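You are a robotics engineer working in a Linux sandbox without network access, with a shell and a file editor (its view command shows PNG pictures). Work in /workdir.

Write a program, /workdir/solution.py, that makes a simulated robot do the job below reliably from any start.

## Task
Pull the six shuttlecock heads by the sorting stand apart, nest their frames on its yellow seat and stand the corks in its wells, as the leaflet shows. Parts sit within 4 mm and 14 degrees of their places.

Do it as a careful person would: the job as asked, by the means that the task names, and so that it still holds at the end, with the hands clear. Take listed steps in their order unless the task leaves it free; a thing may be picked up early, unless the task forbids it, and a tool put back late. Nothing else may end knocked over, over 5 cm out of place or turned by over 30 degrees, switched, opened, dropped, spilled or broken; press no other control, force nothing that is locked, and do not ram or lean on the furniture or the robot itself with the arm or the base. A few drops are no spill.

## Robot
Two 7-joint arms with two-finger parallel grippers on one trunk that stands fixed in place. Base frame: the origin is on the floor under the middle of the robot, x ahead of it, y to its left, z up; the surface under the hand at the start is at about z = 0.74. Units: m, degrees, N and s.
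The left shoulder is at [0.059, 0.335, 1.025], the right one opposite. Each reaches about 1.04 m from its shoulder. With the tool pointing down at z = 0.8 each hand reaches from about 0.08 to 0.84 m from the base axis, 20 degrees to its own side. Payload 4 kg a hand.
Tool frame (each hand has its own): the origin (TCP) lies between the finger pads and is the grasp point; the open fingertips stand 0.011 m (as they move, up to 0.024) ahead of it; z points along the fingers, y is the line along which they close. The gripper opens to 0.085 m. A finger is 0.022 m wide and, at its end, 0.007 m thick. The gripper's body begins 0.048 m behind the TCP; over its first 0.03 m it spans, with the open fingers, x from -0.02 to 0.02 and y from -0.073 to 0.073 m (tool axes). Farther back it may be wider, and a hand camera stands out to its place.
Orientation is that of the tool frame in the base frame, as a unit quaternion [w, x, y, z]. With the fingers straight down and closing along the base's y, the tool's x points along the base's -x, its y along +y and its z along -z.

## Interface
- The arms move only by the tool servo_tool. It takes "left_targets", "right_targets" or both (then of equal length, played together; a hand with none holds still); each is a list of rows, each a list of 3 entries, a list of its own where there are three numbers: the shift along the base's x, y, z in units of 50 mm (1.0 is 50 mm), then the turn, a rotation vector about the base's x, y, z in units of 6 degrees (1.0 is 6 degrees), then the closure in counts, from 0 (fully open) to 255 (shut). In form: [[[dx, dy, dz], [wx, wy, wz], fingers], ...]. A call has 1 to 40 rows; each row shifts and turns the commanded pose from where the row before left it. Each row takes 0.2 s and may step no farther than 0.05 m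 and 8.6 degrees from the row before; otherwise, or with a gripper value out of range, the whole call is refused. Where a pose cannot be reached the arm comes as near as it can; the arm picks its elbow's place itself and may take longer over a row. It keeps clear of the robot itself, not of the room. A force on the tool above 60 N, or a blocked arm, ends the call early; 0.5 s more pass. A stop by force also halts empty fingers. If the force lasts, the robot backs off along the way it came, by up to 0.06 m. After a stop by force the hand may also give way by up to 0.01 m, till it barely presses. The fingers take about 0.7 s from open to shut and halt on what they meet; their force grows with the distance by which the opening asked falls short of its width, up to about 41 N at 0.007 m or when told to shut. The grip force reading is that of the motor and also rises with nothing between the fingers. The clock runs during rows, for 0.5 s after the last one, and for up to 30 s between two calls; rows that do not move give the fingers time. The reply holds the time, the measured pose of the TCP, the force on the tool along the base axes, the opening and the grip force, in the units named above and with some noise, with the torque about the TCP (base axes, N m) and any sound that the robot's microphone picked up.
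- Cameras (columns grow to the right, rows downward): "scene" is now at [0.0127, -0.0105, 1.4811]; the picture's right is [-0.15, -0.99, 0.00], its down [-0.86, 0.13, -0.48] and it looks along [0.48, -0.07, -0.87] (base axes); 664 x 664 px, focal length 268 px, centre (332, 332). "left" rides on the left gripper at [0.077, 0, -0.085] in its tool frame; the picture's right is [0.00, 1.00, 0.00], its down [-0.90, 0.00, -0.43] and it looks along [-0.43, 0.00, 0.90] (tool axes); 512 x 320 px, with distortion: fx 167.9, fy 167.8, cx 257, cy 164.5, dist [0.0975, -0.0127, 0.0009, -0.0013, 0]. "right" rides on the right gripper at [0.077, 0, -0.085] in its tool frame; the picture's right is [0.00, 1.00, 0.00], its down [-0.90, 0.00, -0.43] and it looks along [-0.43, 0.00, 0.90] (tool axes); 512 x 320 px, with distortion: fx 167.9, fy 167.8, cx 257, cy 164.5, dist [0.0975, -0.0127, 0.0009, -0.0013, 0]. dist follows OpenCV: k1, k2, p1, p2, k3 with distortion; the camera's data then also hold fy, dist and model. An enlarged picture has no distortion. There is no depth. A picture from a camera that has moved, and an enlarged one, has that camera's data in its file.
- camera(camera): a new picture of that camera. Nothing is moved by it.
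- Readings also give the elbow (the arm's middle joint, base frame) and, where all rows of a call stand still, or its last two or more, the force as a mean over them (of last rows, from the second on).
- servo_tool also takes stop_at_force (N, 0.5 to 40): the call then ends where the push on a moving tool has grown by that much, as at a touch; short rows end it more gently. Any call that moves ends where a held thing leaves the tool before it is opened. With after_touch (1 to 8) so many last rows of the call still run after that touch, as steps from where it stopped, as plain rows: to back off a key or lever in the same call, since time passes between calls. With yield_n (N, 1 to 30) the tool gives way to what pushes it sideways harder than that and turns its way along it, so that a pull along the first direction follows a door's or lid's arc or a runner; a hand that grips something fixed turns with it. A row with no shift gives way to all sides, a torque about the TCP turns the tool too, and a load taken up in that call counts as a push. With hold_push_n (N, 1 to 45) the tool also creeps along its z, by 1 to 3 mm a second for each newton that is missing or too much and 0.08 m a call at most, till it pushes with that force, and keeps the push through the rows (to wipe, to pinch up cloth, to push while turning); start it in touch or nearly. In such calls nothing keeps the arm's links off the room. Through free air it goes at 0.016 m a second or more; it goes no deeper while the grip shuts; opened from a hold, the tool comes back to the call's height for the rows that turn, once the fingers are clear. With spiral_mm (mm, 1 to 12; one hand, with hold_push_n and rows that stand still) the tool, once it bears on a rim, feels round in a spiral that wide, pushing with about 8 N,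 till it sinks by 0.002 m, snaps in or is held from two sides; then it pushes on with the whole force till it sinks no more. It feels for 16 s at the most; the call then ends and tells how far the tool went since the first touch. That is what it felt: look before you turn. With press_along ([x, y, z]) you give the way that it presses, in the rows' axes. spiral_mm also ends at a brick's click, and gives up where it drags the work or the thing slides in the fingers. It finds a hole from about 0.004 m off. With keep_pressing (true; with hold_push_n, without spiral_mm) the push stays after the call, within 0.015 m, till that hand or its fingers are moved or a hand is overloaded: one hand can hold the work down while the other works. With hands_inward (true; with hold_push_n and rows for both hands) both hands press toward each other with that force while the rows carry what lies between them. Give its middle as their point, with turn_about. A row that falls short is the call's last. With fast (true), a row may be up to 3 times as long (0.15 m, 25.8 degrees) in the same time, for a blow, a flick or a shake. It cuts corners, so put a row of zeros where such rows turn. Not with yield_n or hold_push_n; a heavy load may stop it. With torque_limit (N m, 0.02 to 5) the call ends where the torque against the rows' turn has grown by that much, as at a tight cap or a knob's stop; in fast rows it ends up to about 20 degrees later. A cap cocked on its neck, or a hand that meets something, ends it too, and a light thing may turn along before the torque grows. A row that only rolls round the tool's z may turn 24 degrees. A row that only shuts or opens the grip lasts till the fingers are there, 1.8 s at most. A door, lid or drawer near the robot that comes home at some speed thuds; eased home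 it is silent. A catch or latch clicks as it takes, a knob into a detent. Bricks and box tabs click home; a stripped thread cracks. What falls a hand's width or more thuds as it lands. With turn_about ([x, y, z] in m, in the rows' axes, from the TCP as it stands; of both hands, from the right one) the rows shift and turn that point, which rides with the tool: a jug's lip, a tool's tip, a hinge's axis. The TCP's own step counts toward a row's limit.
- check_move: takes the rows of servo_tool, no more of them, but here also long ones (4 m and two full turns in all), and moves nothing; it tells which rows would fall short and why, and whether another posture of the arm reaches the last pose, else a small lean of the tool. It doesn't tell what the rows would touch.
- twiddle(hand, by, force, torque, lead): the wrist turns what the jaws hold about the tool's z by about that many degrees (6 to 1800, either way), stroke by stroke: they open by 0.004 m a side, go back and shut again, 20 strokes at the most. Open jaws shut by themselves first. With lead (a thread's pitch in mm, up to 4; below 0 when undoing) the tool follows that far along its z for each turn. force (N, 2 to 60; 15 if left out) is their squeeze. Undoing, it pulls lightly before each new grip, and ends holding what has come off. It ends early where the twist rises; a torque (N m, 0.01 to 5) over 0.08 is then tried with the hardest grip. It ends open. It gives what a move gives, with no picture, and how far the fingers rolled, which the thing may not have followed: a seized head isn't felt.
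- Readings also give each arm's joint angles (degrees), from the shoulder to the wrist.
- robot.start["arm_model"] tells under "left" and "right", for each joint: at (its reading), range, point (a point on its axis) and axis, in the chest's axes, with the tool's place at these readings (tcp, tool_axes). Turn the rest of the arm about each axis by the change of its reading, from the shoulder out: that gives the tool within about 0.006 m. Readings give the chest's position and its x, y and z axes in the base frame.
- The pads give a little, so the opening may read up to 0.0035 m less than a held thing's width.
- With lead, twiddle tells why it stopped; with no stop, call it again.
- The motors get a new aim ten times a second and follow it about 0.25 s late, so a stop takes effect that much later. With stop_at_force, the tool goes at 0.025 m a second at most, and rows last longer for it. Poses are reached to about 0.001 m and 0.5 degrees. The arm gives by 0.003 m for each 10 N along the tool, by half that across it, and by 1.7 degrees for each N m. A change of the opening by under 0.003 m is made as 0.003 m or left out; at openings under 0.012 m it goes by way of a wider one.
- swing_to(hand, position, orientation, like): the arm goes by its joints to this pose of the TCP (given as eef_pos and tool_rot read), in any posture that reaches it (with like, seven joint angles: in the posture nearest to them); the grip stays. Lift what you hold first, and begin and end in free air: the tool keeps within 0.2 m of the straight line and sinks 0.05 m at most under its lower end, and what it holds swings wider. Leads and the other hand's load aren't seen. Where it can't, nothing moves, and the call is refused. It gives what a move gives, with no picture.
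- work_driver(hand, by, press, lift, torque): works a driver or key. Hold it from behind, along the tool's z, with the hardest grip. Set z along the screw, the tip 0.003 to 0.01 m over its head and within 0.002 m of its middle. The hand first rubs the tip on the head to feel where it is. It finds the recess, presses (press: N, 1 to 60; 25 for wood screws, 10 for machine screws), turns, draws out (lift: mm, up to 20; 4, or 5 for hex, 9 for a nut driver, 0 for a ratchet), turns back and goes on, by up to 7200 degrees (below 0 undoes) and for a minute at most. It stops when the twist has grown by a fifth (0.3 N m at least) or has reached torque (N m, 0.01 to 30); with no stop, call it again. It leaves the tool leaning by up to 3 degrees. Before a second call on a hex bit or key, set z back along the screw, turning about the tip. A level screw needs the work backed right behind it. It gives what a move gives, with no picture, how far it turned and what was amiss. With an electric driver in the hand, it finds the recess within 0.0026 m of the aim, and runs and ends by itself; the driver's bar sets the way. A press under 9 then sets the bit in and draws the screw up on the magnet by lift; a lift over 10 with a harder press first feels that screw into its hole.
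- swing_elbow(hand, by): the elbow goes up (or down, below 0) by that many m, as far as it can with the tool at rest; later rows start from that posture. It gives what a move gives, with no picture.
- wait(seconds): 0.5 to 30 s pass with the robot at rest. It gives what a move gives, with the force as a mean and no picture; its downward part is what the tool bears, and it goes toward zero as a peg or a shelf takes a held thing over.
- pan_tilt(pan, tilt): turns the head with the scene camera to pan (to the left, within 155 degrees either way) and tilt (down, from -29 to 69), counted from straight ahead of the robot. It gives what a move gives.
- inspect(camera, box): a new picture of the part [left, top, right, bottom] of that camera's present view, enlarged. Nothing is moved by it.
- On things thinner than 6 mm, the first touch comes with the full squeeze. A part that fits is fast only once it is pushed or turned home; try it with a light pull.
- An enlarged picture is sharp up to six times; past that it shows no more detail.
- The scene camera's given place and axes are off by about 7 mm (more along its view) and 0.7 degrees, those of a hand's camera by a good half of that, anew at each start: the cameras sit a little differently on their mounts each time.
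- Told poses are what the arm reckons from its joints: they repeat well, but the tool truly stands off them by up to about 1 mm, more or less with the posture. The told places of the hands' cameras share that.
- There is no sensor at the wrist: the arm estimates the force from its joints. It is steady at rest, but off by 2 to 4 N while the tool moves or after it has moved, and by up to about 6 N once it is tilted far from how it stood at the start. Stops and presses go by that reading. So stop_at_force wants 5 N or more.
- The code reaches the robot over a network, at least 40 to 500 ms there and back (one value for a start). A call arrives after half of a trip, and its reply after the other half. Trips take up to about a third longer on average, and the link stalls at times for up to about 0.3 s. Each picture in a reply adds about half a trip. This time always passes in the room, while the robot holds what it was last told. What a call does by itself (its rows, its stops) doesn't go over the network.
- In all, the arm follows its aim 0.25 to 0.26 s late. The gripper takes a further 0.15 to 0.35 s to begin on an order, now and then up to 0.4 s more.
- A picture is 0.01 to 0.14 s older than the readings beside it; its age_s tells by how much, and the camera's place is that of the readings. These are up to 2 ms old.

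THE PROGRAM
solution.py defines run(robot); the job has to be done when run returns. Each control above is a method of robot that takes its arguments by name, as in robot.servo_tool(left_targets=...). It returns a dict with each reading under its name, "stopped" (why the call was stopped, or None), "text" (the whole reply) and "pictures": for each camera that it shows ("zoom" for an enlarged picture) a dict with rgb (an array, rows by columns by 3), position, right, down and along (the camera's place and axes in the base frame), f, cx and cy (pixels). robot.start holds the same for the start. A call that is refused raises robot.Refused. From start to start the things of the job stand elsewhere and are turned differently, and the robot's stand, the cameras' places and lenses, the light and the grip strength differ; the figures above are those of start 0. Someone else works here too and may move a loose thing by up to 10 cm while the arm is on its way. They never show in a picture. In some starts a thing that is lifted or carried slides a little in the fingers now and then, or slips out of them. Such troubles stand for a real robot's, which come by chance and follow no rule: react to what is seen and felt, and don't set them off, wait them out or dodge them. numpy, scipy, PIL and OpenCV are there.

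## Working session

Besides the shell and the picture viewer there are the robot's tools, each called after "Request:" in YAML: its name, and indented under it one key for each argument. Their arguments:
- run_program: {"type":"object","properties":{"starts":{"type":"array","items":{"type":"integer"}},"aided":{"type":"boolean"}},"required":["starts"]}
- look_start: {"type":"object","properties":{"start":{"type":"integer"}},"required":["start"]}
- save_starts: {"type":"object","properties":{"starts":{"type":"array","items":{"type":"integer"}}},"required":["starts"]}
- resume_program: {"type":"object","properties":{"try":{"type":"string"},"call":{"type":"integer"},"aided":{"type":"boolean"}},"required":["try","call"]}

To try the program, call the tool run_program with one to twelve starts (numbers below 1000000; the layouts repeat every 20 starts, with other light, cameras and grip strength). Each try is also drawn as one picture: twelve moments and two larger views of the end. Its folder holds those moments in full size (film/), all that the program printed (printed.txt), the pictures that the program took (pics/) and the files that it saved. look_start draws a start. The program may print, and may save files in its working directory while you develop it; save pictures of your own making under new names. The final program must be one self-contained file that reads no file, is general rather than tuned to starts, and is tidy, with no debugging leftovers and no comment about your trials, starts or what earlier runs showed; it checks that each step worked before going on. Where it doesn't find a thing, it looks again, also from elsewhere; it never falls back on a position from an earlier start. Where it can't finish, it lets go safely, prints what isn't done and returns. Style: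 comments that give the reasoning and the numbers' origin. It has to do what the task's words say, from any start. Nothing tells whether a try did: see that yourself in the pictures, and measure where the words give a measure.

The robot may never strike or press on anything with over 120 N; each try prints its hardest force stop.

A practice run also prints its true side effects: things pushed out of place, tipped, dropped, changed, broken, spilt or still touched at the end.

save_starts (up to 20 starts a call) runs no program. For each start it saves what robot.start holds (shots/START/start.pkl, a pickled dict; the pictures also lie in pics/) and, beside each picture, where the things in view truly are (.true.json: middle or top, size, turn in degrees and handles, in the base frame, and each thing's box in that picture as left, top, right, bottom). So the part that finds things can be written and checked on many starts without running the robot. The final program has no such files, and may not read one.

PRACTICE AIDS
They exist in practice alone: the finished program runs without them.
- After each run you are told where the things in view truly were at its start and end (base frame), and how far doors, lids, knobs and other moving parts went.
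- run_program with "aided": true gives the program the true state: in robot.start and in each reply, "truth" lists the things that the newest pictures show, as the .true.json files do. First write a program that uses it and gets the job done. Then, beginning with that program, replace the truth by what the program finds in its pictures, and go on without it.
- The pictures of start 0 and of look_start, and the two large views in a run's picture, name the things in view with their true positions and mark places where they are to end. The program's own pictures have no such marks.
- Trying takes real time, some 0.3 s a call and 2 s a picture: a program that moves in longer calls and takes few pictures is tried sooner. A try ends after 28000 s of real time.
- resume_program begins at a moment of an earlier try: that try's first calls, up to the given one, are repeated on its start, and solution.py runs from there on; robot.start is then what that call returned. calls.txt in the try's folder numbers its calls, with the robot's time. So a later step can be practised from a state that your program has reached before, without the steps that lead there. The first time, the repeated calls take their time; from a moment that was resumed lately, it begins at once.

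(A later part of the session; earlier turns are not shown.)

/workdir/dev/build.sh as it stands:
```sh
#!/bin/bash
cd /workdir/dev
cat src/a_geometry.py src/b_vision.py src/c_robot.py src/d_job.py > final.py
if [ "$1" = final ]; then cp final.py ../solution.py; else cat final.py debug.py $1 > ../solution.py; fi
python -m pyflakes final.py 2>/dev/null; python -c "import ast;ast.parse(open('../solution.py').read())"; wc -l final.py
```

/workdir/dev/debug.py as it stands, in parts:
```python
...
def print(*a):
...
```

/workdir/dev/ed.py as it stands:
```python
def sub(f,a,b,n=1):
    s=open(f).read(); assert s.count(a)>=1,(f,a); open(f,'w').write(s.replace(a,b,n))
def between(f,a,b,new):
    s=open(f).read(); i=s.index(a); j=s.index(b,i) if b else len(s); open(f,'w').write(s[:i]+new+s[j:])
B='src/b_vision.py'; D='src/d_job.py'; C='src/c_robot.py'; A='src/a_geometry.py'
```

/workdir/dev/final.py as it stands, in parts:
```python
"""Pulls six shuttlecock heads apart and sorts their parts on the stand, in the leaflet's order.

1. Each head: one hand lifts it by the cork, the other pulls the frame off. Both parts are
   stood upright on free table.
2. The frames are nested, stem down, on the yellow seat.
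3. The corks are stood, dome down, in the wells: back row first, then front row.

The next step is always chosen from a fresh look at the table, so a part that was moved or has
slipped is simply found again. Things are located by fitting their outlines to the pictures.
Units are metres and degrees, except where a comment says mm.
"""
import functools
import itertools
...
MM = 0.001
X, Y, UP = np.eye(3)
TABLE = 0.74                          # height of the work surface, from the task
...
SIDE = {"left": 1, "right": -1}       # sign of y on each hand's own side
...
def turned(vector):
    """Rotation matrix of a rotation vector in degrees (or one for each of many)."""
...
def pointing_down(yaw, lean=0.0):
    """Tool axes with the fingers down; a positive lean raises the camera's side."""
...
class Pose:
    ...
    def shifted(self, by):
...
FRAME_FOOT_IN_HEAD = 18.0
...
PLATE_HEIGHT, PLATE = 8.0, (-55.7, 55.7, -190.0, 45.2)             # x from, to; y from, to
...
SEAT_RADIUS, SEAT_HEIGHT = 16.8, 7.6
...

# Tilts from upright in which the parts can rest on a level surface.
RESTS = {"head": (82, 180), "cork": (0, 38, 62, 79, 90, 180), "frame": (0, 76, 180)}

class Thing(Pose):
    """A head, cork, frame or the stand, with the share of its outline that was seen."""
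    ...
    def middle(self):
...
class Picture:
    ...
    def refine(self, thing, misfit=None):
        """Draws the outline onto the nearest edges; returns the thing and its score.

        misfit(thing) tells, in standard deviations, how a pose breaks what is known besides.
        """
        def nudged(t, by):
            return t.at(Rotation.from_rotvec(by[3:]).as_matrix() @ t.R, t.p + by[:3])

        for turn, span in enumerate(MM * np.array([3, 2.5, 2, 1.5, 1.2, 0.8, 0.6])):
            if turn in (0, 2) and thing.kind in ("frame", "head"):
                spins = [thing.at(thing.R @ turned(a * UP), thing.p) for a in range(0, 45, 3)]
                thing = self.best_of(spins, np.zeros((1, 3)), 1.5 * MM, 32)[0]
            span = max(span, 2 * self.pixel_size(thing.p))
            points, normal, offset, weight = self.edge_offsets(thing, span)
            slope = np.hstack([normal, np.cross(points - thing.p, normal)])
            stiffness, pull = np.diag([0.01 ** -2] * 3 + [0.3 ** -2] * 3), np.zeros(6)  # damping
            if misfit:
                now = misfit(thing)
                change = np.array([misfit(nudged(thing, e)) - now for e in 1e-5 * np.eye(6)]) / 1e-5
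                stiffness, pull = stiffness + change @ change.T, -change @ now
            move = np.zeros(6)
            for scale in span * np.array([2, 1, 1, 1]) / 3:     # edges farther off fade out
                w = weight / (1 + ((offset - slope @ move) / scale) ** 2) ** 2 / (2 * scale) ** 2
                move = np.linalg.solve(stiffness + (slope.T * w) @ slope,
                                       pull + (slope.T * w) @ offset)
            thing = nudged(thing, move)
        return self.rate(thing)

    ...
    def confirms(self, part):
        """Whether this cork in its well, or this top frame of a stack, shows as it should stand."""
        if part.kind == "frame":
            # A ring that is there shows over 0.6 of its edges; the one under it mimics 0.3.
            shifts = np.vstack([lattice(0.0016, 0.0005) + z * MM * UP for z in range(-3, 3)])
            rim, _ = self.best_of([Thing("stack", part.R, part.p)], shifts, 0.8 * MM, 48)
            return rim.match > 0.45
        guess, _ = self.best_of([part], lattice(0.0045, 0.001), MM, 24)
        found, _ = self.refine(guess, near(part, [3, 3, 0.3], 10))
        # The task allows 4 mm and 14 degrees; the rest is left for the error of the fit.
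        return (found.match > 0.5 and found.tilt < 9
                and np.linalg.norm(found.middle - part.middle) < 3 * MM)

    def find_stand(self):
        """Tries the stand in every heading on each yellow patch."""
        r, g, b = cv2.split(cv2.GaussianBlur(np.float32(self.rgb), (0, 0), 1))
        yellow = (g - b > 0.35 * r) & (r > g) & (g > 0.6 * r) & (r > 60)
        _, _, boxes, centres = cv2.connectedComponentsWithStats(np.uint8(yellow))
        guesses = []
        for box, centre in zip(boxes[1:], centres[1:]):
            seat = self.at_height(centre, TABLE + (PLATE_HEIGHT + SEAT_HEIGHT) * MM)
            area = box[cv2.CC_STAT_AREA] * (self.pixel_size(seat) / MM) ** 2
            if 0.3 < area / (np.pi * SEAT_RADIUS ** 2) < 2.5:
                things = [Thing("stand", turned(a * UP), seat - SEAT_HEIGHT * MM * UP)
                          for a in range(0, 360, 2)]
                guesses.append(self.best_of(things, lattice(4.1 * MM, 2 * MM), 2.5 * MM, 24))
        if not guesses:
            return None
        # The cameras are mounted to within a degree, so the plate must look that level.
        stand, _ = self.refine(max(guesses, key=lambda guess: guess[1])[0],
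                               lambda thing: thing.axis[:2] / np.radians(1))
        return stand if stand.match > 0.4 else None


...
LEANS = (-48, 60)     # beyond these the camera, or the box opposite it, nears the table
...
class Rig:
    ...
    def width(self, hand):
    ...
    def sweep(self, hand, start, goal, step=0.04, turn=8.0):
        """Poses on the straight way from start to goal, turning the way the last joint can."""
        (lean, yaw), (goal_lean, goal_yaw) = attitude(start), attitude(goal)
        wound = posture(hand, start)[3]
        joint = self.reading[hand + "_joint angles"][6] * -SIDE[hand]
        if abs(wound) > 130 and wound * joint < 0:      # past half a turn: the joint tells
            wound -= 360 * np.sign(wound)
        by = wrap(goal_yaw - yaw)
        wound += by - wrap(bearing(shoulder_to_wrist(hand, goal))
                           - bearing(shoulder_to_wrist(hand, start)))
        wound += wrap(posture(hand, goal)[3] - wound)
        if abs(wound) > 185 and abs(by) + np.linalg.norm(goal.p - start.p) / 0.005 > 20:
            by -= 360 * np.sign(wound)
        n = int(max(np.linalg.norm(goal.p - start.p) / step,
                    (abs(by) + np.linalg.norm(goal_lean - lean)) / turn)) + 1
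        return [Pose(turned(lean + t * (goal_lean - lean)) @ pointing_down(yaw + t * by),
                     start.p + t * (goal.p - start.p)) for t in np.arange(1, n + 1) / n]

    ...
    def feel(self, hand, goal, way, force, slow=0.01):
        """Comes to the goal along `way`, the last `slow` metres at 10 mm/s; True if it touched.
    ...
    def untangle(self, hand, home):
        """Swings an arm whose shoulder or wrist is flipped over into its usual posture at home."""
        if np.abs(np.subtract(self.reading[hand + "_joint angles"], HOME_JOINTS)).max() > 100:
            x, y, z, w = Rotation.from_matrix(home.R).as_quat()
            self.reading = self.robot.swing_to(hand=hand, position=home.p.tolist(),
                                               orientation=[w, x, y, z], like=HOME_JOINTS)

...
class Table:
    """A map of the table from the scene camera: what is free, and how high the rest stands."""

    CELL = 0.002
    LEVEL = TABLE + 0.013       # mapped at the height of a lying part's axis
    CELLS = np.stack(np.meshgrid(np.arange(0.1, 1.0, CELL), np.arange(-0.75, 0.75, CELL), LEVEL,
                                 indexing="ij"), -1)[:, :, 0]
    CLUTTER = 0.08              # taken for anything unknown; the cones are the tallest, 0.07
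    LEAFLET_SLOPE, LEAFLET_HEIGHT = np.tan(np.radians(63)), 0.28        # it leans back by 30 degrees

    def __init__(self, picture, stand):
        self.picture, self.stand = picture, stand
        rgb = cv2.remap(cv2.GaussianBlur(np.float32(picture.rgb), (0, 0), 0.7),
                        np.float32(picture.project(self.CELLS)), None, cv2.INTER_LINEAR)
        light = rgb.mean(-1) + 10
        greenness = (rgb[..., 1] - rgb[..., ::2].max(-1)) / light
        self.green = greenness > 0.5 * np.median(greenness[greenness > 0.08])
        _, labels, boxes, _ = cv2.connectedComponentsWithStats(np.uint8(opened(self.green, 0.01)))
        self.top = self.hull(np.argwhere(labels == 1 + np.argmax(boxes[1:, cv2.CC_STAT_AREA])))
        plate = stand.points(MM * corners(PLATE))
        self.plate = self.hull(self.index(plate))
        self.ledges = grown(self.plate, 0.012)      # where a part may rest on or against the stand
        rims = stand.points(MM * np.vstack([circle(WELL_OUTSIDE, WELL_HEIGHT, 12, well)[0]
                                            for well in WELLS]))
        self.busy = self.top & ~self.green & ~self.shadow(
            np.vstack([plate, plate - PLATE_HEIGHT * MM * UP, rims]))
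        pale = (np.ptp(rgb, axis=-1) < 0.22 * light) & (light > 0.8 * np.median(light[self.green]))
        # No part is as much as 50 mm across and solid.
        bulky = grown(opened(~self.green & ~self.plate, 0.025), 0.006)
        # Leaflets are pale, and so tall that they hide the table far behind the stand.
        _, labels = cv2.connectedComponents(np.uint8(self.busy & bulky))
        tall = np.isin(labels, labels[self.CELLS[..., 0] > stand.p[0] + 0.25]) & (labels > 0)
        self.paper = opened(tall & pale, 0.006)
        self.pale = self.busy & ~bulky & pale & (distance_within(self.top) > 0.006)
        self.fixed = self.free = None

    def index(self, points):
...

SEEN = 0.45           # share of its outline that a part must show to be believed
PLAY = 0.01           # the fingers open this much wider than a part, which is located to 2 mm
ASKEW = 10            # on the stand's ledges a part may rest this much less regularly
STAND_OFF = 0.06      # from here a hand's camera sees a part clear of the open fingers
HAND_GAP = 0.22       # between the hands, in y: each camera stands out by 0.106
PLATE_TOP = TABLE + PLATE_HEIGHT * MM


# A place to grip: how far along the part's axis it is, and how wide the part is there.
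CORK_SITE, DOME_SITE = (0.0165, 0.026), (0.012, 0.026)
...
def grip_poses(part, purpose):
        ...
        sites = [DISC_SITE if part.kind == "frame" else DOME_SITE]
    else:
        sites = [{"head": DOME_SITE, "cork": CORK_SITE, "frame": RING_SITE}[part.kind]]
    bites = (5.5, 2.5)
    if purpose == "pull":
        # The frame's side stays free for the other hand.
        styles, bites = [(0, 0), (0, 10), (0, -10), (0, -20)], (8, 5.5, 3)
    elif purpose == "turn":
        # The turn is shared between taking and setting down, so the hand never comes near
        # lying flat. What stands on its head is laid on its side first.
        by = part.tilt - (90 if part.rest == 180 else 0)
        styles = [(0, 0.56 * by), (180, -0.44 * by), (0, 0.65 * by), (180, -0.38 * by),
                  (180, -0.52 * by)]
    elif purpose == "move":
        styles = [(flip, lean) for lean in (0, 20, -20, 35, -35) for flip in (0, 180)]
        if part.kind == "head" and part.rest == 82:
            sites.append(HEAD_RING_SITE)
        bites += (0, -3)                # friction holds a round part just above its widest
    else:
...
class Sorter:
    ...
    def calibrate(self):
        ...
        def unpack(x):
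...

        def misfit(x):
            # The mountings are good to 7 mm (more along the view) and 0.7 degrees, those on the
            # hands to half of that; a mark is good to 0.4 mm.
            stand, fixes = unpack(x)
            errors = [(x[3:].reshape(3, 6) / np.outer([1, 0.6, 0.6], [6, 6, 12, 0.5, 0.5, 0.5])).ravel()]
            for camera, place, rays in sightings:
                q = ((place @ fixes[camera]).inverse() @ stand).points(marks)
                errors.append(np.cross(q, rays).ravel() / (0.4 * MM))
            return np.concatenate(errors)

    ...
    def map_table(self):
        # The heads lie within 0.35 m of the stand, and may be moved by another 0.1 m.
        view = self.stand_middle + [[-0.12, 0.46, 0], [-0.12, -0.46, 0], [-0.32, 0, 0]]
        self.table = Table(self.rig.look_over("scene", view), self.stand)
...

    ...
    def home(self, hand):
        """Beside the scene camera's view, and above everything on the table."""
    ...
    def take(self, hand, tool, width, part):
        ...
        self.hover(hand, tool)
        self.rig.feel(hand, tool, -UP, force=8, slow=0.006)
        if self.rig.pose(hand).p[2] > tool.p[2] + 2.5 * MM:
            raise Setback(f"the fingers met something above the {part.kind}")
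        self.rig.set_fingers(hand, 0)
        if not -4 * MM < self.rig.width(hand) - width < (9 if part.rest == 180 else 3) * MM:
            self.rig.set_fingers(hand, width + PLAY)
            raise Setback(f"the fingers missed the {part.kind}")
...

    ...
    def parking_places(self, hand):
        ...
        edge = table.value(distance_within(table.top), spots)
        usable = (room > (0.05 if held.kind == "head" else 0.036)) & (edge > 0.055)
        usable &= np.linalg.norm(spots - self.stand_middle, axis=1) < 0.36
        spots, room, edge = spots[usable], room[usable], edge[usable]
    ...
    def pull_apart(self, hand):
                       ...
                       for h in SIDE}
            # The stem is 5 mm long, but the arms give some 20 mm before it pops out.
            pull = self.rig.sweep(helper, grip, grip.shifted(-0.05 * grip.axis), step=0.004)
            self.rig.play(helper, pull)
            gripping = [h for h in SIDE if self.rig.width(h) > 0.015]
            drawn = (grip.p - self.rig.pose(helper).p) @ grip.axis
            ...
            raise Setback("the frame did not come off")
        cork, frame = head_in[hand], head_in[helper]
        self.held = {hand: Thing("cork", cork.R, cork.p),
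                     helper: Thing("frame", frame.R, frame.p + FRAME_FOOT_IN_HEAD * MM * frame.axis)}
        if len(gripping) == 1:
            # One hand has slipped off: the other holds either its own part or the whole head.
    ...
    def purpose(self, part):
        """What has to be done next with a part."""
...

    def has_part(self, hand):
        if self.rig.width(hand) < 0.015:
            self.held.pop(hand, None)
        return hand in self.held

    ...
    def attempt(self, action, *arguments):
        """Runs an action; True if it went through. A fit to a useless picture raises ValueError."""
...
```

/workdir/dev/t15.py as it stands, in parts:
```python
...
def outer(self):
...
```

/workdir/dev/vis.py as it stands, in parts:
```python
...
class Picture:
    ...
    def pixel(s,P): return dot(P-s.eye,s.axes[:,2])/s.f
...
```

View /tmp/a.png

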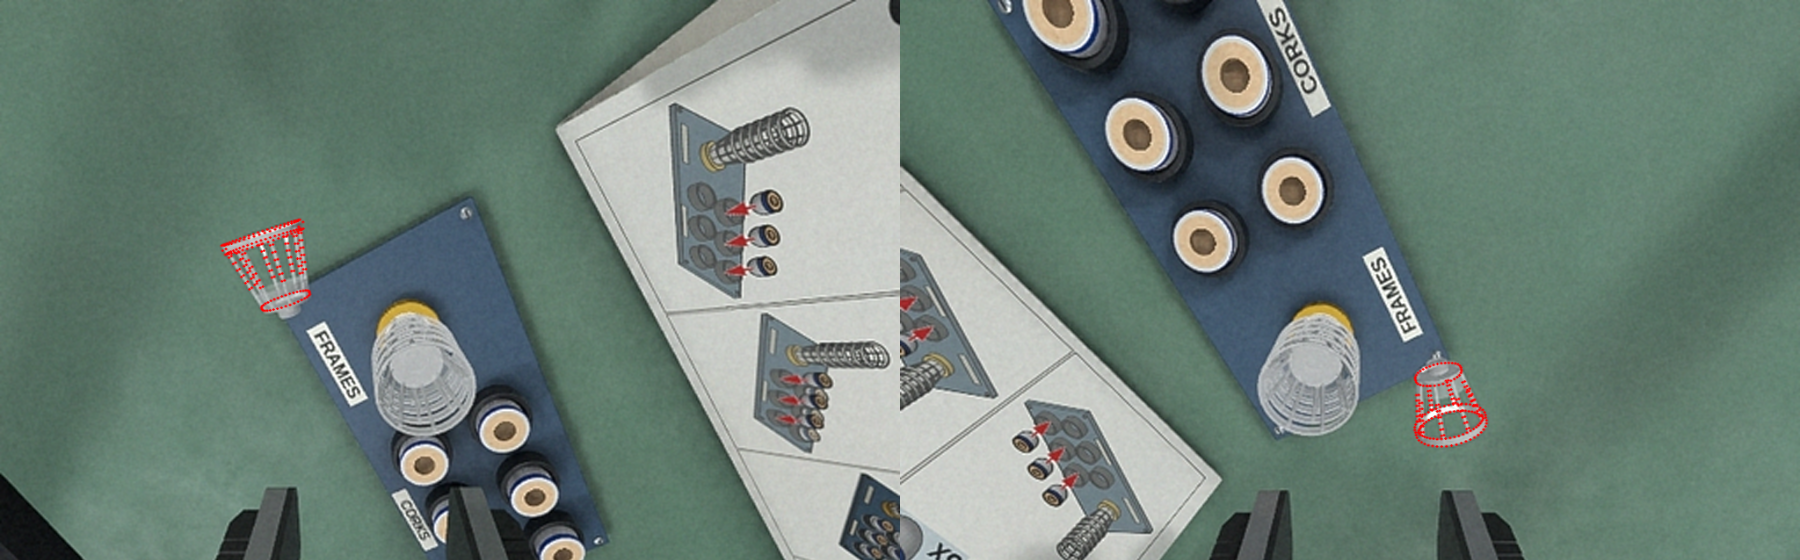

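```bash
cd /workdir/dev && cat t13.py t11.py; grep -n "ledges" *.py | grep -v "^final" ; nproc; (time python t13.py) 2>&1 | tail -8
```

```text
import os; os.environ['OMP_NUM_THREADS']='1'; os.environ['OPENBLAS_NUM_THREADS']='1'
exec(open('tp.py').read().split("if __name__")[0]); cv2.setNumThreads(1)
from multiprocessing import Pool
def one(d):
    run,n=re.search(r'(\d+)_start(\d+)',d).groups(); s=setup(run,int(n)); out=[]; rng=np.random.default_rng(int(n))
    zs=[z[:-5] for z in sorted(glob.glob(d+'/pics/*_zoom.json'))][6:13]
    for z in zs:
        j=json.load(open(z+'.json'))
        if j['position'][2]<1.4:
            break
        pic=Picture(shot(z),s.rig.correction['scene'])
        if j['f']<1000: continue
        for h in s.loose:
            if pic.shows(h.middle+lattice(0.051,0.05)).all():
                for k in range(2):
                    c=np.append(h.middle[:2]+rng.uniform(-0.002,0.002,2),TABLE); t=time.process_time()
                    p,sc=pic.find_part(c+lattice(0.025,0.004))
                    out.append((p.kind=='head' and np.linalg.norm(p.middle-h.middle)<0.006 and angle_between(p.axis,h.axis)<8,p.match,time.process_time()-t,z,desc(h),desc(p)))
    return out
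if __name__=='__main__':
    ds=sorted(glob.glob('../runs/01[67]_start*'))+['../runs/015_start%d'%i for i in (1,2,3,5)]
    with Pool(2) as p: r=sum(p.map(one,ds,1),[])
    print(len(r),'bad',sum(not x[0] for x in r),'min match',np.percentile([x[1] for x in r if x[0]],[0,5,50]),'t',np.mean([x[2] for x in r]))
    for x in r:
        if not x[0]: print(x[3:])
import os; os.environ['OMP_NUM_THREADS']='1'; os.environ['OPENBLAS_NUM_THREADS']='1'
exec(open('rp.py').read()); cv2.setNumThreads(1)
from multiprocessing import Pool
class R: pass
def one(a):
    f,mode=a
    d=load(f); pic=Picture(d['shot'],Pose(*d['corr'][1:])); tool=Pose(*d['tool'][1:]); held=Thing(*d['held'])
    k='cork' if held.kind=='cork' else 'frame'; c=lambda t:t.p+t.axis*{'cork':0.0115,'frame':0.02,'head':0.038}[t.kind]
    T=[x for x in d['truth'] or [] if x['name']=='used '+k]
    if not T: return None
    x=min(T,key=lambda x:np.linalg.norm(np.array(x['centre'])-c(tool@held)))
    if np.linalg.norm(np.array(x['centre'])-c(tool@held))>0.012: return None
    rng=np.random.default_rng(abs(hash(f[-20:]))%1000 if 0 else sum(map(ord,f)))
    if mode==1:   # the part has slid by 3..7 mm
        a=rng.uniform(0,6.28); held=held.shifted(rng.uniform(3,7)*MM*np.array([np.cos(a),0,np.sin(a)]))
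    if mode==2:   # along gravity
        g=tool.R.T@UP; g[1]=0; held=held.shifted(rng.uniform(3,7)*MM*unit(g))
    if mode==3:
        Q=turned(rng.choice([-1,1])*rng.uniform(8,25)*Y); pad=np.array([0,0,0.017]); held=held.at(Q@held.R,pad+Q@(held.p-pad))
    s=Sorter.__new__(Sorter); s.rig=R(); s.rig.pose=lambda h:tool; s.rig.width=lambda h:0.026; s.rig.look=lambda *a:pic; s.held={'h':held}
    sc=s.examine('h'); new=tool@s.held['h']
    grp=held.kind+('L' if (tool@held).tilt>45 and held.kind=='cork' else 'S' if held.kind=='cork' and angle_between(tool.axis,-UP)>20 else '')
    return f,mode,grp,(c(new)-x['centre'])*1000,new.tilt-x.get('tilt',0)
if __name__=='__main__':
    fs=sorted(glob.glob('../runs/01[567]_start*/exam*.pkl'))
    step=int(sys.argv[1]); modes=[int(m) for m in sys.argv[2]]
    with Pool(os.cpu_count()) as p: res=[r for r in p.map(one,[(f,m) for m in modes for f in (fs if m==0 else fs[::step])],4) if r]
    for m in modes:
        for g in ('head','frame','cork','corkS','corkL'):
            r=[x for x in res if x[1]==m and x[2]==g]
            if not r: continue
            xy=np.array([np.linalg.norm(x[3][:2]) for x in r]); z=np.array([abs(x[3][2]) for x in r]); t=np.array([abs(x[4]) for x in r])
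            print('mode',m,g,len(r),'xy med %.1f p90 %.1f max %.1f n>3:%d | z med %.1f max %.1f n>3.5:%d | tilt med %.1f max %.0f n>6:%d'%(np.median(xy),np.percentile(xy,90),xy.max(),(xy>3).sum(),np.median(z),z.max(),(z>3.5).sum(),np.median(t),t.max(),(t>6).sum()))
    for x in res:
        if x[1]==0 and (np.abs(x[3]).max()>3.5 or abs(x[4])>6): print(x)
2
382 bad 0 min match [0.48 0.57 0.76] t 0.2782956204267014

real	1m7.209s
user	1m49.752s
sys	0m4.073s
```

```bash
cd /workdir/dev && cat src/*.py > final.py && awk 'length>100 {print FILENAME": "FNR": "length": "$0}' src/*.py; python -m pyflakes final.py; python -m pycodestyle --max-line-length=100 final.py 2>&1 | head
```

```text
src/a_geometry.py: 168: 101:         """Whether the two could not both be there: no part is thinner than 20 mm near its middle."""
src/c_robot.py: 239: 101:     LEAFLET_SLOPE, LEAFLET_HEIGHT = np.tan(np.radians(63)), 0.28        # it leans back by 30 degrees
src/c_robot.py: 303: 101:         self.fixed = TABLE + np.maximum.reduce([ramp, (clutter | unseen) * self.CLUTTER, stand * MM])
src/d_job.py: 53: 101:     for (rank, (flip, lean)), (cost, heading, roll) in itertools.product(enumerate(styles), aspects):
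src/d_job.py: 169: 105:             errors = [(x[3:].reshape(3, 6) / np.outer([1, 0.6, 0.6], [6, 6, 12, 0.5, 0.5, 0.5])).ravel()]
src/d_job.py: 505: 102:         """Places on free table: upright if the grip allows it, else lying ready for the next grip."""
src/d_job.py: 515: 101:         cost = ((np.maximum(0.055 - room, 0) / 0.012) ** 2 + (np.maximum(0.09 - edge, 0) / 0.02) ** 2
src/d_job.py: 601: 101:                      helper: Thing("frame", frame.R, frame.p + FRAME_FOOT_IN_HEAD * MM * frame.axis)}
src/d_job.py: 685: 104:             return 1 if self.purpose(part) == "turn" else 2 + ("head", "frame", "cork").index(part.kind)
src/d_job.py: 777: 101:         if not any(self.attempt(self.find_stand) and self.attempt(self.calibrate) for _ in range(3)):
src/d_job.py: 791: 102:         print(f"Not done: {frames} of the frames are not nested, and {corks} of the wells are empty.")
python3.13: No module named pycodestyle
python3.13: No module named pyflakes
```

```bash
cd /workdir/runs && for d in 019_* 021_*; do echo "$d: $(grep -c SURVEY $d/log.txt) surveys, $(grep -c SEARCHED $d/log.txt) searches, $(grep cpu $d/log.txt); $(grep -h Setback $d/log.txt | cut -c9-70 | sort | uniq -c | tr '\n' ';' | tr -s ' ')"; done; grep -h "heard" 021_*/log.txt | sed 's/.*heard/heard/; s/\] left.*//' | sort | uniq -c | sort -rn | head
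```

```text
019_start1025: 25 surveys, 0 searches, cpu 30; 
019_start104: 70 surveys, 0 searches, cpu 57; 
019_start123408: 25 surveys, 0 searches, cpu 30; 
019_start20: 25 surveys, 0 searches, cpu 31; 
019_start400009: 25 surveys, 0 searches, cpu 31; 
019_start41: 25 surveys, 0 searches, cpu 31; 
019_start5026: 25 surveys, 0 searches, cpu 33; 
019_start62: 25 surveys, 0 searches, cpu 30; 
019_start654310: 26 surveys, 0 searches, cpu 33; 
019_start77007: 0 surveys, 0 searches, cpu 2;  3 the left hand fell short of its pose.;
019_start83: 25 surveys, 0 searches, cpu 30; 
019_start999011: 25 surveys, 0 searches, cpu 30; 
021_start104: 25 surveys, 0 searches, cpu 33; 
021_start13313: 26 surveys, 0 searches, cpu 33;  1 the frame met something above its place.;
021_start2000: 25 surveys, 0 searches, cpu 33; 
021_start3001: 25 surveys, 0 searches, cpu 33; 
021_start4002: 25 surveys, 0 searches, cpu 34; 
021_start5003: 26 surveys, 0 searches, cpu 38; 
021_start6005: 25 surveys, 0 searches, cpu 33; 
021_start7006: 25 surveys, 0 searches, cpu 33; 
021_start77007: 25 surveys, 0 searches, cpu 33; 
021_start8012: 25 surveys, 0 searches, cpu 32; 
021_start8308: 25 surveys, 0 searches, cpu 33; 
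021_start9014: 25 surveys, 0 searches, cpu 33; 
     72 heard: pop'
```

```bash
cd /workdir/runs && grep -n -B8 -A10 "met something" 021_start13313/log.txt | cut -c1-220; echo; for d in 021_start5003 019_start654310; do grep SURVEY $d/log.txt | cut -c1-150 | head -16; done; echo; grep -h "close" 019_*/log.txt 021_*/log.txt | sed 's/.* d \[\([^]]*\)\].*/\1/' | awk '{d=sqrt($1*$1+$2*$2); if (d>5) print d, $0}' | sort -rn | head
```

```text
93-  close left frame m[ 412.  -115.3  760.2] t2 h-174 q0.69 d [ 0.3 -0.5  0.2] 2 
94-  take left lean 0 roll 0 w 0.0383 J[ 32  56 -39  78  37  59 -92] P[58  0 53 67]
95-  exam left frame d [-0.5  0.8  0.3] ang 0.8 q0.57  #26 J[ -4  55 -43  68  35  72 -53] P[61 -1 65 31] 
96-  down left frame m[620.4 172.1 770.7] t0 h36 q0.57 low 750.7 lean 3 [-11.6, -11.7]
97-t710 SURVEY 14 c0:0.86 c0:0.84 c0:0.84 c0:0.84 c0:0.83 c0:0.82 f0:0.62 f0:0.56 f0:0.49 f0:0.46 f0:0.46 nested 1 wells 0 sF0.86
98-  close left frame m[436.2  17.8 760.1] t2 h-148 q0.72 d [-0.3  0.   0.1] 2 
99-  take left lean 0 roll 0 w 0.0396 J[  19   47  -34   96   34   48 -113] P[50  0 42 85]
100-  exam left frame d [-0.4  0.2 -7.8] ang 0.6 q0.51  #27 J[ -3  53 -39  68  31  70 -80] P[61 -2 66 59] 
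101:Setback: the frame met something above its place.
102-  exam left frame d [-0.5  0.3 -0.6] ang 1.9 q0.38  #28 J[ 28  58 -52  72  45  72 -41] P[60  0 62 12] 
103-  down left frame m[ 412.2 -114.   759.3] t0 h-85 q0.38 low 739.3 lean 0 [-4.2, -4.3, -11.4, -11.3]
104-   HOME posture left [-63.8, 23.9, -60.1, 92.2, 21.3, 76.7, -20.5] -> [-63.8, 23.9, -60.1, 92.2, 21.3, 76.7, -20.5] 0.0
105-t750 SURVEY 15 c0:0.86 c0:0.84 c0:0.84 c0:0.84 c0:0.83 c0:0.82 f0:0.62 f0:0.57 f0:0.50 f0:0.49 f0:0.46 nested 1 wells 0 sF0.87
106-  close left frame m[ 485.2 -126.1  760.1] t2 h-144 q0.74 d [ 0.3  0.2 -0. ] 2 
107-  take left lean 0 roll 0 w 0.0389 J[ 27  66 -51  62  49  71 -29] P[63  0 61  2]
108-  exam left frame d [0.1 1.7 0.6] ang 2.5 q0.66  #29 J[-11  61 -63  70  53  79  27] P[ 60   0  64 -59] 
109-  down left frame m[619.5 171.3 780.5] t0 h-62 q0.66 low 760.5 lean 3 None
110-   HOME posture left [-64.6, 23.8, -60.9, 92.4, 21.4, 76.2, -20.6] -> [-64.6, 23.8, -60.9, 92.4, 21.4, 76.2, -20.6] 0.0
111-t780 SURVEY 16 c0:0.86 c0:0.85 c0:0.85 c0:0.84 c0:0.83 c0:0.82 f0:0.57 f0:0.50 f0:0.49 f0:0.46 nested 2 wells 0 sF0.88

t43 SURVEY 1 h82:0.75 h82:0.71 h82:0.74 h82:0.77 h82:0.67 h82:0.64 nested 0 wells 0 
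t116 SURVEY 2 c79:0.96 h82:0.75 h82:0.74 h82:0.71 h82:0.66 h82:0.64 f0:0.45 nested 0 wells 0 
t148 SURVEY 3 c0:0.75 h82:0.75 h82:0.74 h82:0.71 h82:0.66 h82:0.65 f0:0.63 nested 0 wells 0 
t208 SURVEY 4 c79:0.94 h82:0.75 c0:0.75 h82:0.74 h82:0.71 h82:0.64 f0:0.64 f0:0.47 nested 0 wells 0 
t241 SURVEY 5 c0:0.79 c0:0.75 h82:0.75 h82:0.74 h82:0.71 h82:0.64 f0:0.63 f0:0.48 nested 0 wells 0 
t303 SURVEY 6 c0:0.80 c0:0.75 h82:0.75 h82:0.74 h82:0.71 f0:0.64 f0:0.50 f0:0.47 c79:0.47 nested 0 wells 0 
t335 SURVEY 7 c0:0.84 c0:0.80 c0:0.75 h82:0.75 h82:0.74 h82:0.71 f0:0.63 f0:0.50 f0:0.48 nested 0 wells 0 
t400 SURVEY 8 c0:0.83 c79:0.82 c0:0.79 c0:0.75 h82:0.74 h82:0.71 f0:0.64 f0:0.50 f0:0.48 f0:0.46 nested 0 wells 0 
t432 SURVEY 9 c0:0.83 c0:0.79 c0:0.77 c0:0.75 h82:0.74 h82:0.71 f0:0.64 f0:0.50 f0:0.49 f0:0.48 nested 0 wells 0 
t497 SURVEY 10 c79:0.95 c0:0.83 c0:0.80 c0:0.76 c0:0.74 h82:0.74 f0:0.66 f0:0.64 f0:0.50 f0:0.48 f0:0.47 nested 0 wells 0 
t530 SURVEY 11 c0:0.84 c0:0.83 c0:0.79 c0:0.77 c0:0.76 h82:0.75 f0:0.65 f0:0.63 f0:0.50 f0:0.49 f0:0.48 nested 0 wells 0 
t603 SURVEY 12 c79:0.97 c0:0.83 c0:0.83 c0:0.79 c0:0.77 c0:0.75 f0:0.65 f0:0.64 f0:0.64 f0:0.50 f0:0.49 f0:0.48 nested 0 wells 0 
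t638 SURVEY 13 c79:0.95 c0:0.83 c0:0.82 c0:0.80 c0:0.77 c0:0.75 f0:0.65 f0:0.64 f0:0.63 f0:0.50 f0:0.49 f0:0.48 nested 0 wells 0 
t670 SURVEY 14 c0:0.83 c0:0.83 c0:0.80 c0:0.79 c0:0.76 c0:0.75 f0:0.65 f0:0.64 f0:0.64 f0:0.50 f0:0.49 f0:0.48 nested 0 wells 0 
t697 SURVEY 15 c0:0.83 c0:0.83 c0:0.80 c0:0.79 c0:0.76 c0:0.75 f0:0.65 f0:0.65 f0:0.64 f0:0.51 f0:0.48 nested 1 wells 0 sF0.87
t720 SURVEY 16 c0:0.83 c0:0.83 c0:0.80 c0:0.80 c0:0.76 c0:0.74 f0:0.66 f0:0.64 f0:0.64 f0:0.50 nested 2 wells 0 sF0.82
t40 SURVEY 1 h82:0.73 h82:0.77 h82:0.77 h82:0.73 h82:0.54 h82:0.64 nested 0 wells 0 
t105 SURVEY 2 c79:0.95 h82:0.77 h82:0.77 h82:0.72 h82:0.64 h82:0.54 f0:0.46 nested 0 wells 0 
t136 SURVEY 3 c0:0.84 h82:0.77 h82:0.77 h82:0.72 h82:0.63 h82:0.54 f0:0.46 nested 0 wells 0 
t196 SURVEY 4 c79:0.95 c0:0.84 h82:0.77 h82:0.77 h82:0.72 f0:0.63 h82:0.54 f0:0.47 nested 0 wells 0 
t229 SURVEY 5 c0:0.84 h82:0.77 h82:0.77 h82:0.73 c0:0.64 f0:0.63 h82:0.55 f0:0.46 nested 0 wells 0 
t291 SURVEY 6 c79:0.95 c0:0.84 h82:0.77 h82:0.73 c0:0.64 f0:0.63 h82:0.54 f0:0.48 f0:0.46 nested 0 wells 0 
t317 SURVEY 7 c0:0.84 c0:0.84 h82:0.77 h82:0.72 c0:0.64 f0:0.63 h82:0.54 f0:0.49 f0:0.46 nested 0 wells 0 
t380 SURVEY 8 c79:0.86 c0:0.85 c0:0.84 h82:0.73 c0:0.63 f0:0.63 h82:0.54 f0:0.49 f0:0.48 f0:0.46 nested 0 wells 0 
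t411 SURVEY 9 c0:0.85 c0:0.84 h82:0.72 c0:0.64 f0:0.63 h82:0.55 f0:0.49 f0:0.49 c0:0.47 f0:0.46 nested 0 wells 0 
t474 SURVEY 10 c79:0.94 c0:0.85 c0:0.84 f0:0.68 c0:0.64 f0:0.64 h82:0.55 f0:0.49 f0:0.48 f0:0.45 c0:0.45 nested 0 wells 0 
t510 SURVEY 11 c0:0.89 c0:0.84 c0:0.83 c0:0.82 f0:0.67 c0:0.63 f0:0.63 h82:0.55 f0:0.49 f0:0.48 f0:0.46 nested 0 wells 0 
t567 SURVEY 12 c79:0.93 c0:0.89 c0:0.85 c0:0.84 c0:0.83 f0:0.67 f0:0.64 f0:0.64 c0:0.64 f0:0.49 f0:0.48 f0:0.46 nested 0 wells 0 
t599 SURVEY 13 c0:0.89 c0:0.86 c0:0.85 c0:0.83 f0:0.67 c0:0.64 f0:0.63 f0:0.63 c0:0.56 f0:0.49 f0:0.49 f0:0.45 nested 0 wells 0 
t627 SURVEY 14 c0:0.90 c0:0.84 c0:0.84 c0:0.82 f0:0.67 f0:0.64 c0:0.64 f0:0.63 c0:0.55 f0:0.48 f0:0.47 nested 1 wells 0 sF0.88
t649 SURVEY 15 c0:0.89 c0:0.84 c0:0.84 c0:0.82 c0:0.64 f0:0.63 f0:0.63 c0:0.55 f0:0.48 f0:0.46 nested 2 wells 0 sF0.88
t673 SURVEY 16 c0:0.89 c0:0.85 c0:0.85 c0:0.83 c0:0.64 f0:0.63 f0:0.63 c0:0.56 f0:0.46 nested 3 wells 0 sF0.90

12.5419 -3.3 12.1 -0.5
12.4455 -3.3 12.  -0.5
12.4326 -3.6 11.9 -0.4
12.2801 -3.4 11.8 -0.5
12.1565 -3.3 11.7 -0.5
12.1165 -3.5 11.6 -0.5
12.088 -3.4 11.6 -0.5
12.088 -3.4 11.6 -0.5
12.088 -3.4 11.6 -0.5
12.0603 -3.3 11.6 -0.5
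```

```bash
cd /workdir/dev && python - <<'EOF'
exec(open('ed.py').read())
between(A,'"""Pulls six','import functools','''"""Pulls six shuttlecock heads apart and sorts their parts on the stand, in the leaflet's order.

1. Each head: one hand lifts it by the cork, the other pulls the frame off. Both parts are set
   down on free table; what the grip could only lay down is then stood upright.
2. The frames are nested, stem down, on the yellow seat.
3. The corks are stood, dome down, in the wells: back row first, then front row.

Each step is chosen from a fresh look at the table, which also checks the step before it; so a
part that was moved or has slipped is simply found again. Things are located by fitting their
outlines to the pictures. Units are metres and degrees, except where a comment says mm.
"""
''')
sub(A,'"""Whether the two could not both be there: no part is thinner than 20 mm near its middle."""',
      '"""Whether the two cannot both be there: no part is under 20 mm thick near its middle."""')
sub(A,'''# Tilts from upright in which the parts can rest on a level surface.
''','''# Tilts from upright in which the parts can rest on a level surface. A head or a frame lies on
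# its two widest circles; a cork's dome lets it stop almost anywhere, so its range is sampled.
''')

sub(B,'''        yellow = (g - b > 0.35 * r) & (r > g) & (g > 0.6 * r) & (r > 60)
''','''        # Ratios, to be free of the light; green above 0.6 of red tells yellow from orange.
        yellow = (g - b > 0.35 * r) & (r > g) & (g > 0.6 * r) & (r > 60)
''')
sub(B,'''            if 0.3 < area / (np.pi * SEAT_RADIUS ** 2) < 2.5:
''','''            if 0.3 < area / (np.pi * SEAT_RADIUS ** 2) < 2.5:       # allows for a slanting view
''')
sub(B,'''            # A ring that is there shows over 0.6 of its edges; the one under it mimics 0.3.
''','''            # A missing ring still gets about 0.3 from the ribs below it, half of a real one.
''')
sub(B,'''        for turn, span in enumerate(MM * np.array([3, 2.5, 2, 1.5, 1.2, 0.8, 0.6])):
            if turn in (0, 2) and thing.kind in ("frame", "head"):
''','''        # The edges are sought ever nearer: from a coarse guess's error down to half a rib.
        for turn, span in enumerate(MM * np.array([3, 2.5, 2, 1.5, 1.2, 0.8, 0.6])):
            if turn in (0, 2) and thing.kind in ("frame", "head"):      # ribs repeat every 45
''')

sub(C,'''    LEAFLET_SLOPE, LEAFLET_HEIGHT = np.tan(np.radians(63)), 0.28        # it leans back by 30 degrees
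''','''    LEAFLET_SLOPE = np.tan(np.radians(63))      # it rises at 60 degrees; 3 more are to spare
    LEAFLET_HEIGHT = 0.28
''')
sub(C,'''    CLUTTER = 0.08              # taken for anything unknown; the cones are the tallest, 0.07
''','''    CLUTTER = 0.08              # height taken for anything unknown: a little over a whole head's
''')
sub(C,'''        self.fixed = TABLE + np.maximum.reduce([ramp, (clutter | unseen) * self.CLUTTER, stand * MM])
''','''        unknown = (clutter | unseen) * self.CLUTTER
        self.fixed = TABLE + np.maximum.reduce([ramp, unknown, stand * MM])
''')
sub(C,'''        greenness = (rgb[..., 1] - rgb[..., ::2].max(-1)) / light
''','''        # The table's own median green sets the threshold, whatever the camera's colour cast.
        greenness = (rgb[..., 1] - rgb[..., ::2].max(-1)) / light
''')
sub(C,'''        """Poses on the straight way from start to goal, turning the way the last joint can."""
''','''        """Poses on the straight way from start to goal, turning the way the last joint can.

        The steps stay within what a row may do: 0.05 m and 8.6 degrees.
        """
''')
sub(C,'''        """Swings an arm whose shoulder or wrist is flipped over into its usual posture at home."""
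''','''        """Swings an arm whose shoulder or wrist is flipped over into its usual posture at home.

        A flip turns a joint by about 180 degrees; the elbow's wandering by well under 100.
        """
''')

sub(D,'''SEEN = 0.45           # share of its outline that a part must show to be believed
''','''SEEN = 0.45           # share of its outline that a part must show; pale frames show about 0.6
''')
sub(D,'''PLATE_TOP = TABLE + PLATE_HEIGHT * MM


''','''PLATE_TOP = TABLE + PLATE_HEIGHT * MM

''')
sub(D,'''    for (rank, (flip, lean)), (cost, heading, roll) in itertools.product(enumerate(styles), aspects):
        R = turned(roll * part.axis) @ pointing_down(heading + flip, lean)
''','''    for (rank, (flip, lean)), aspect in itertools.product(enumerate(styles), aspects):
        cost, heading, roll = aspect
        R = turned(roll * part.axis) @ pointing_down(heading + flip, lean)
''')
sub(D,'''        # The turn is shared between taking and setting down, so the hand never comes near
        # lying flat. What stands on its head is laid on its side first.
''','''        # The turn is shared between taking and setting down, in about the ratio of the two
        # LEANS. What stands on its head is laid on its side first.
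''')
sub(D,'''        def misfit(x):
            # The mountings are good to 7 mm (more along the view) and 0.7 degrees, those on the
            # hands to half of that; a mark is good to 0.4 mm.
            stand, fixes = unpack(x)
            errors = [(x[3:].reshape(3, 6) / np.outer([1, 0.6, 0.6], [6, 6, 12, 0.5, 0.5, 0.5])).ravel()]
''','''        # By the task, the mountings are good to about 7 mm (more along the view) and 0.7 degrees,
        # those on the hands to a good half of that. A mark is good to 0.4 mm, about a pixel.
        spread = np.outer([1, 0.6, 0.6], [6, 6, 12, 0.5, 0.5, 0.5]).ravel()

        def misfit(x):
            stand, fixes = unpack(x)
            errors = [x[3:] / spread]
''')
sub(D,'''        # The heads lie within 0.35 m of the stand, and may be moved by another 0.1 m.
''','''        # "By the stand" is taken as within 0.35 m; someone may move a head by another 0.1 m.
''')
sub(D,'''        """Places on free table: upright if the grip allows it, else lying ready for the next grip."""
''','''        """Places on free table: upright if the grip allows, else lying ready for the next grip."""
''')
sub(D,'''        usable = (room > (0.05 if held.kind == "head" else 0.036)) & (edge > 0.055)
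''','''        # An open finger reaches 32 mm out from a frame's axis; a lying part may roll a little.
        usable = (room > (0.05 if held.kind == "head" else 0.036)) & (edge > 0.055)
''')
sub(D,'''        cost = ((np.maximum(0.055 - room, 0) / 0.012) ** 2 + (np.maximum(0.09 - edge, 0) / 0.02) ** 2
                + np.linalg.norm(spots - here.p, axis=1) / 0.15 + 3 * far)
''','''        cost = np.linalg.norm(spots - here.p, axis=1) / 0.15 + 3 * far
        cost += (np.maximum(0.055 - room, 0) / 0.012) ** 2
        cost += (np.maximum(0.09 - edge, 0) / 0.02) ** 2
        # Tilts to let go in, and the cost of each: it grows with the fall and the work left over.
''')
sub(D,'''            # The stem is 5 mm long, but the arms give some 20 mm before it pops out.
''','''            # The stem is 5 mm long, but each arm gives 3 mm per 10 N, and a fit may hold 40 N.
''')
sub(D,'''        cork, frame = head_in[hand], head_in[helper]
        self.held = {hand: Thing("cork", cork.R, cork.p),
                     helper: Thing("frame", frame.R, frame.p + FRAME_FOOT_IN_HEAD * MM * frame.axis)}
''','''        cork = head_in[hand]
        frame = head_in[helper].shifted(FRAME_FOOT_IN_HEAD * MM * head_in[helper].axis)
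        self.held = {hand: Thing("cork", cork.R, cork.p), helper: Thing("frame", frame.R, frame.p)}
''')
sub(D,'''            return 1 if self.purpose(part) == "turn" else 2 + ("head", "frame", "cork").index(part.kind)
''','''            if self.purpose(part) == "turn":
                return 1
            return 2 + ("head", "frame", "cork").index(part.kind)
''')
sub(D,'''        if not any(self.attempt(self.find_stand) and self.attempt(self.calibrate) for _ in range(3)):
            return
        for _ in range(70):             # 24 steps do the job if nothing goes wrong
            self.attempt(self.advance)
            if self.finished or self.stalled > 9:
''','''        set_ups = (self.attempt(self.find_stand) and self.attempt(self.calibrate) for _ in range(3))
        if not any(set_ups):
            return
        for _ in range(70):             # 24 steps do the job if nothing goes wrong
            self.attempt(self.advance)
            if self.finished or self.stalled > 9:
''')
sub(D,'''        print(f"Not done: {frames} of the frames are not nested, and {corks} of the wells are empty.")
''','''        print(f"Not done: frames left to nest: {frames}; corks left to stand in wells: {corks}.")
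''')
sub(D,'''        self.rig.feel(hand, tool, -UP, force=8, slow=0.006)
''','''        self.rig.feel(hand, tool, -UP, force=8, slow=0.006)     # the force reads up to 6 N off
''')
sub(D,'''        if not -4 * MM < self.rig.width(hand) - width < (9 if part.rest == 180 else 3) * MM:
''','''        # The pads give by up to 3.5 mm; a part on its head widens below the place gripped.
        if not -4 * MM < self.rig.width(hand) - width < (9 if part.rest == 180 else 3) * MM:
''')
sub(D,'''    def has_part(self, hand):
        if self.rig.width(hand) < 0.015:
''','''    def has_part(self, hand):
        if self.rig.width(hand) < EMPTY:
''')
sub(D,'gripping = [h for h in SIDE if self.rig.width(h) > 0.015]','gripping = [h for h in SIDE if self.rig.width(h) > EMPTY]')
sub(D,'''HAND_GAP = 0.22 ''','''EMPTY = 0.015         # fingers nearer than this hold nothing: every grip is at least 26 mm wide
HAND_GAP = 0.22 ''')
EOF
./build.sh final; awk 'length>100 {print FILENAME": "FNR": "length": "$0}' src/*.py
cat > unused.py <<'EOF'
import ast,re,collections
s=open('final.py').read(); t=ast.parse(s)
names=collections.Counter(re.findall(r'[A-Za-z_]\w*',re.sub(r'#.*','',s)))
for n in ast.walk(t):
    if isinstance(n,(ast.FunctionDef,ast.ClassDef)) and names[n.name]<2: print('unused def',n.name)
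    if isinstance(n,ast.Name) and isinstance(n.ctx,ast.Store) and names[n.id]<2: print('unused name',n.id,n.lineno)
    if isinstance(n,ast.Attribute) and isinstance(n.ctx,ast.Store) and names[n.attr]<2: print('unused attr',n.attr,n.lineno)
for f in ast.walk(t):
    if isinstance(f,ast.FunctionDef):
        loads={n.id for n in ast.walk(f) if isinstance(n,ast.Name) and isinstance(n.ctx,ast.Load)}
        for n in ast.walk(f):
            if isinstance(n,ast.Name) and isinstance(n.ctx,ast.Store) and n.id not in loads and n.id!='_': print('local',f.name,n.id)
        for a in f.args.args:
            if a.arg not in loads and a.arg!='self': print('arg',f.name,a.arg)
import builtins,symtable
g=symtable.symtable(s,'f','exec'); top={x.get_name() for x in g.get_symbols() if x.is_assigned() or x.is_imported() or x.is_namespace()}|set(dir(builtins))
def walk(st):
    for x in st.get_symbols():
        if x.is_global() and x.is_referenced() and x.get_name() not in top: print('undefined',st.get_name(),x.get_name())
    for c in st.get_children(): walk(c)
walk(g)
EOF
python unused.py; grep -n -i -E "trial|start [0-9]|earlier run|debug|truth|open\(|pickle" final.py
```

```text
1695 final.py
unused def run
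unused def __matmul__
```

```bash
cd /workdir/dev && python - <<'EOF'
exec(open('ed.py').read())
sub(C,"# height taken for anything unknown: a little over a whole head's","# height taken for anything unknown; the bench's cones are 0.07")
sub(B,"# A missing ring still gets about 0.3 from the ribs below it, half of a real one.","# The frame under a missing ring mimics up to 0.3 of it; a real one shows twice that.")
EOF
./build.sh inj.py; awk 'length>100' final.py
```

```text
1695 final.py
```

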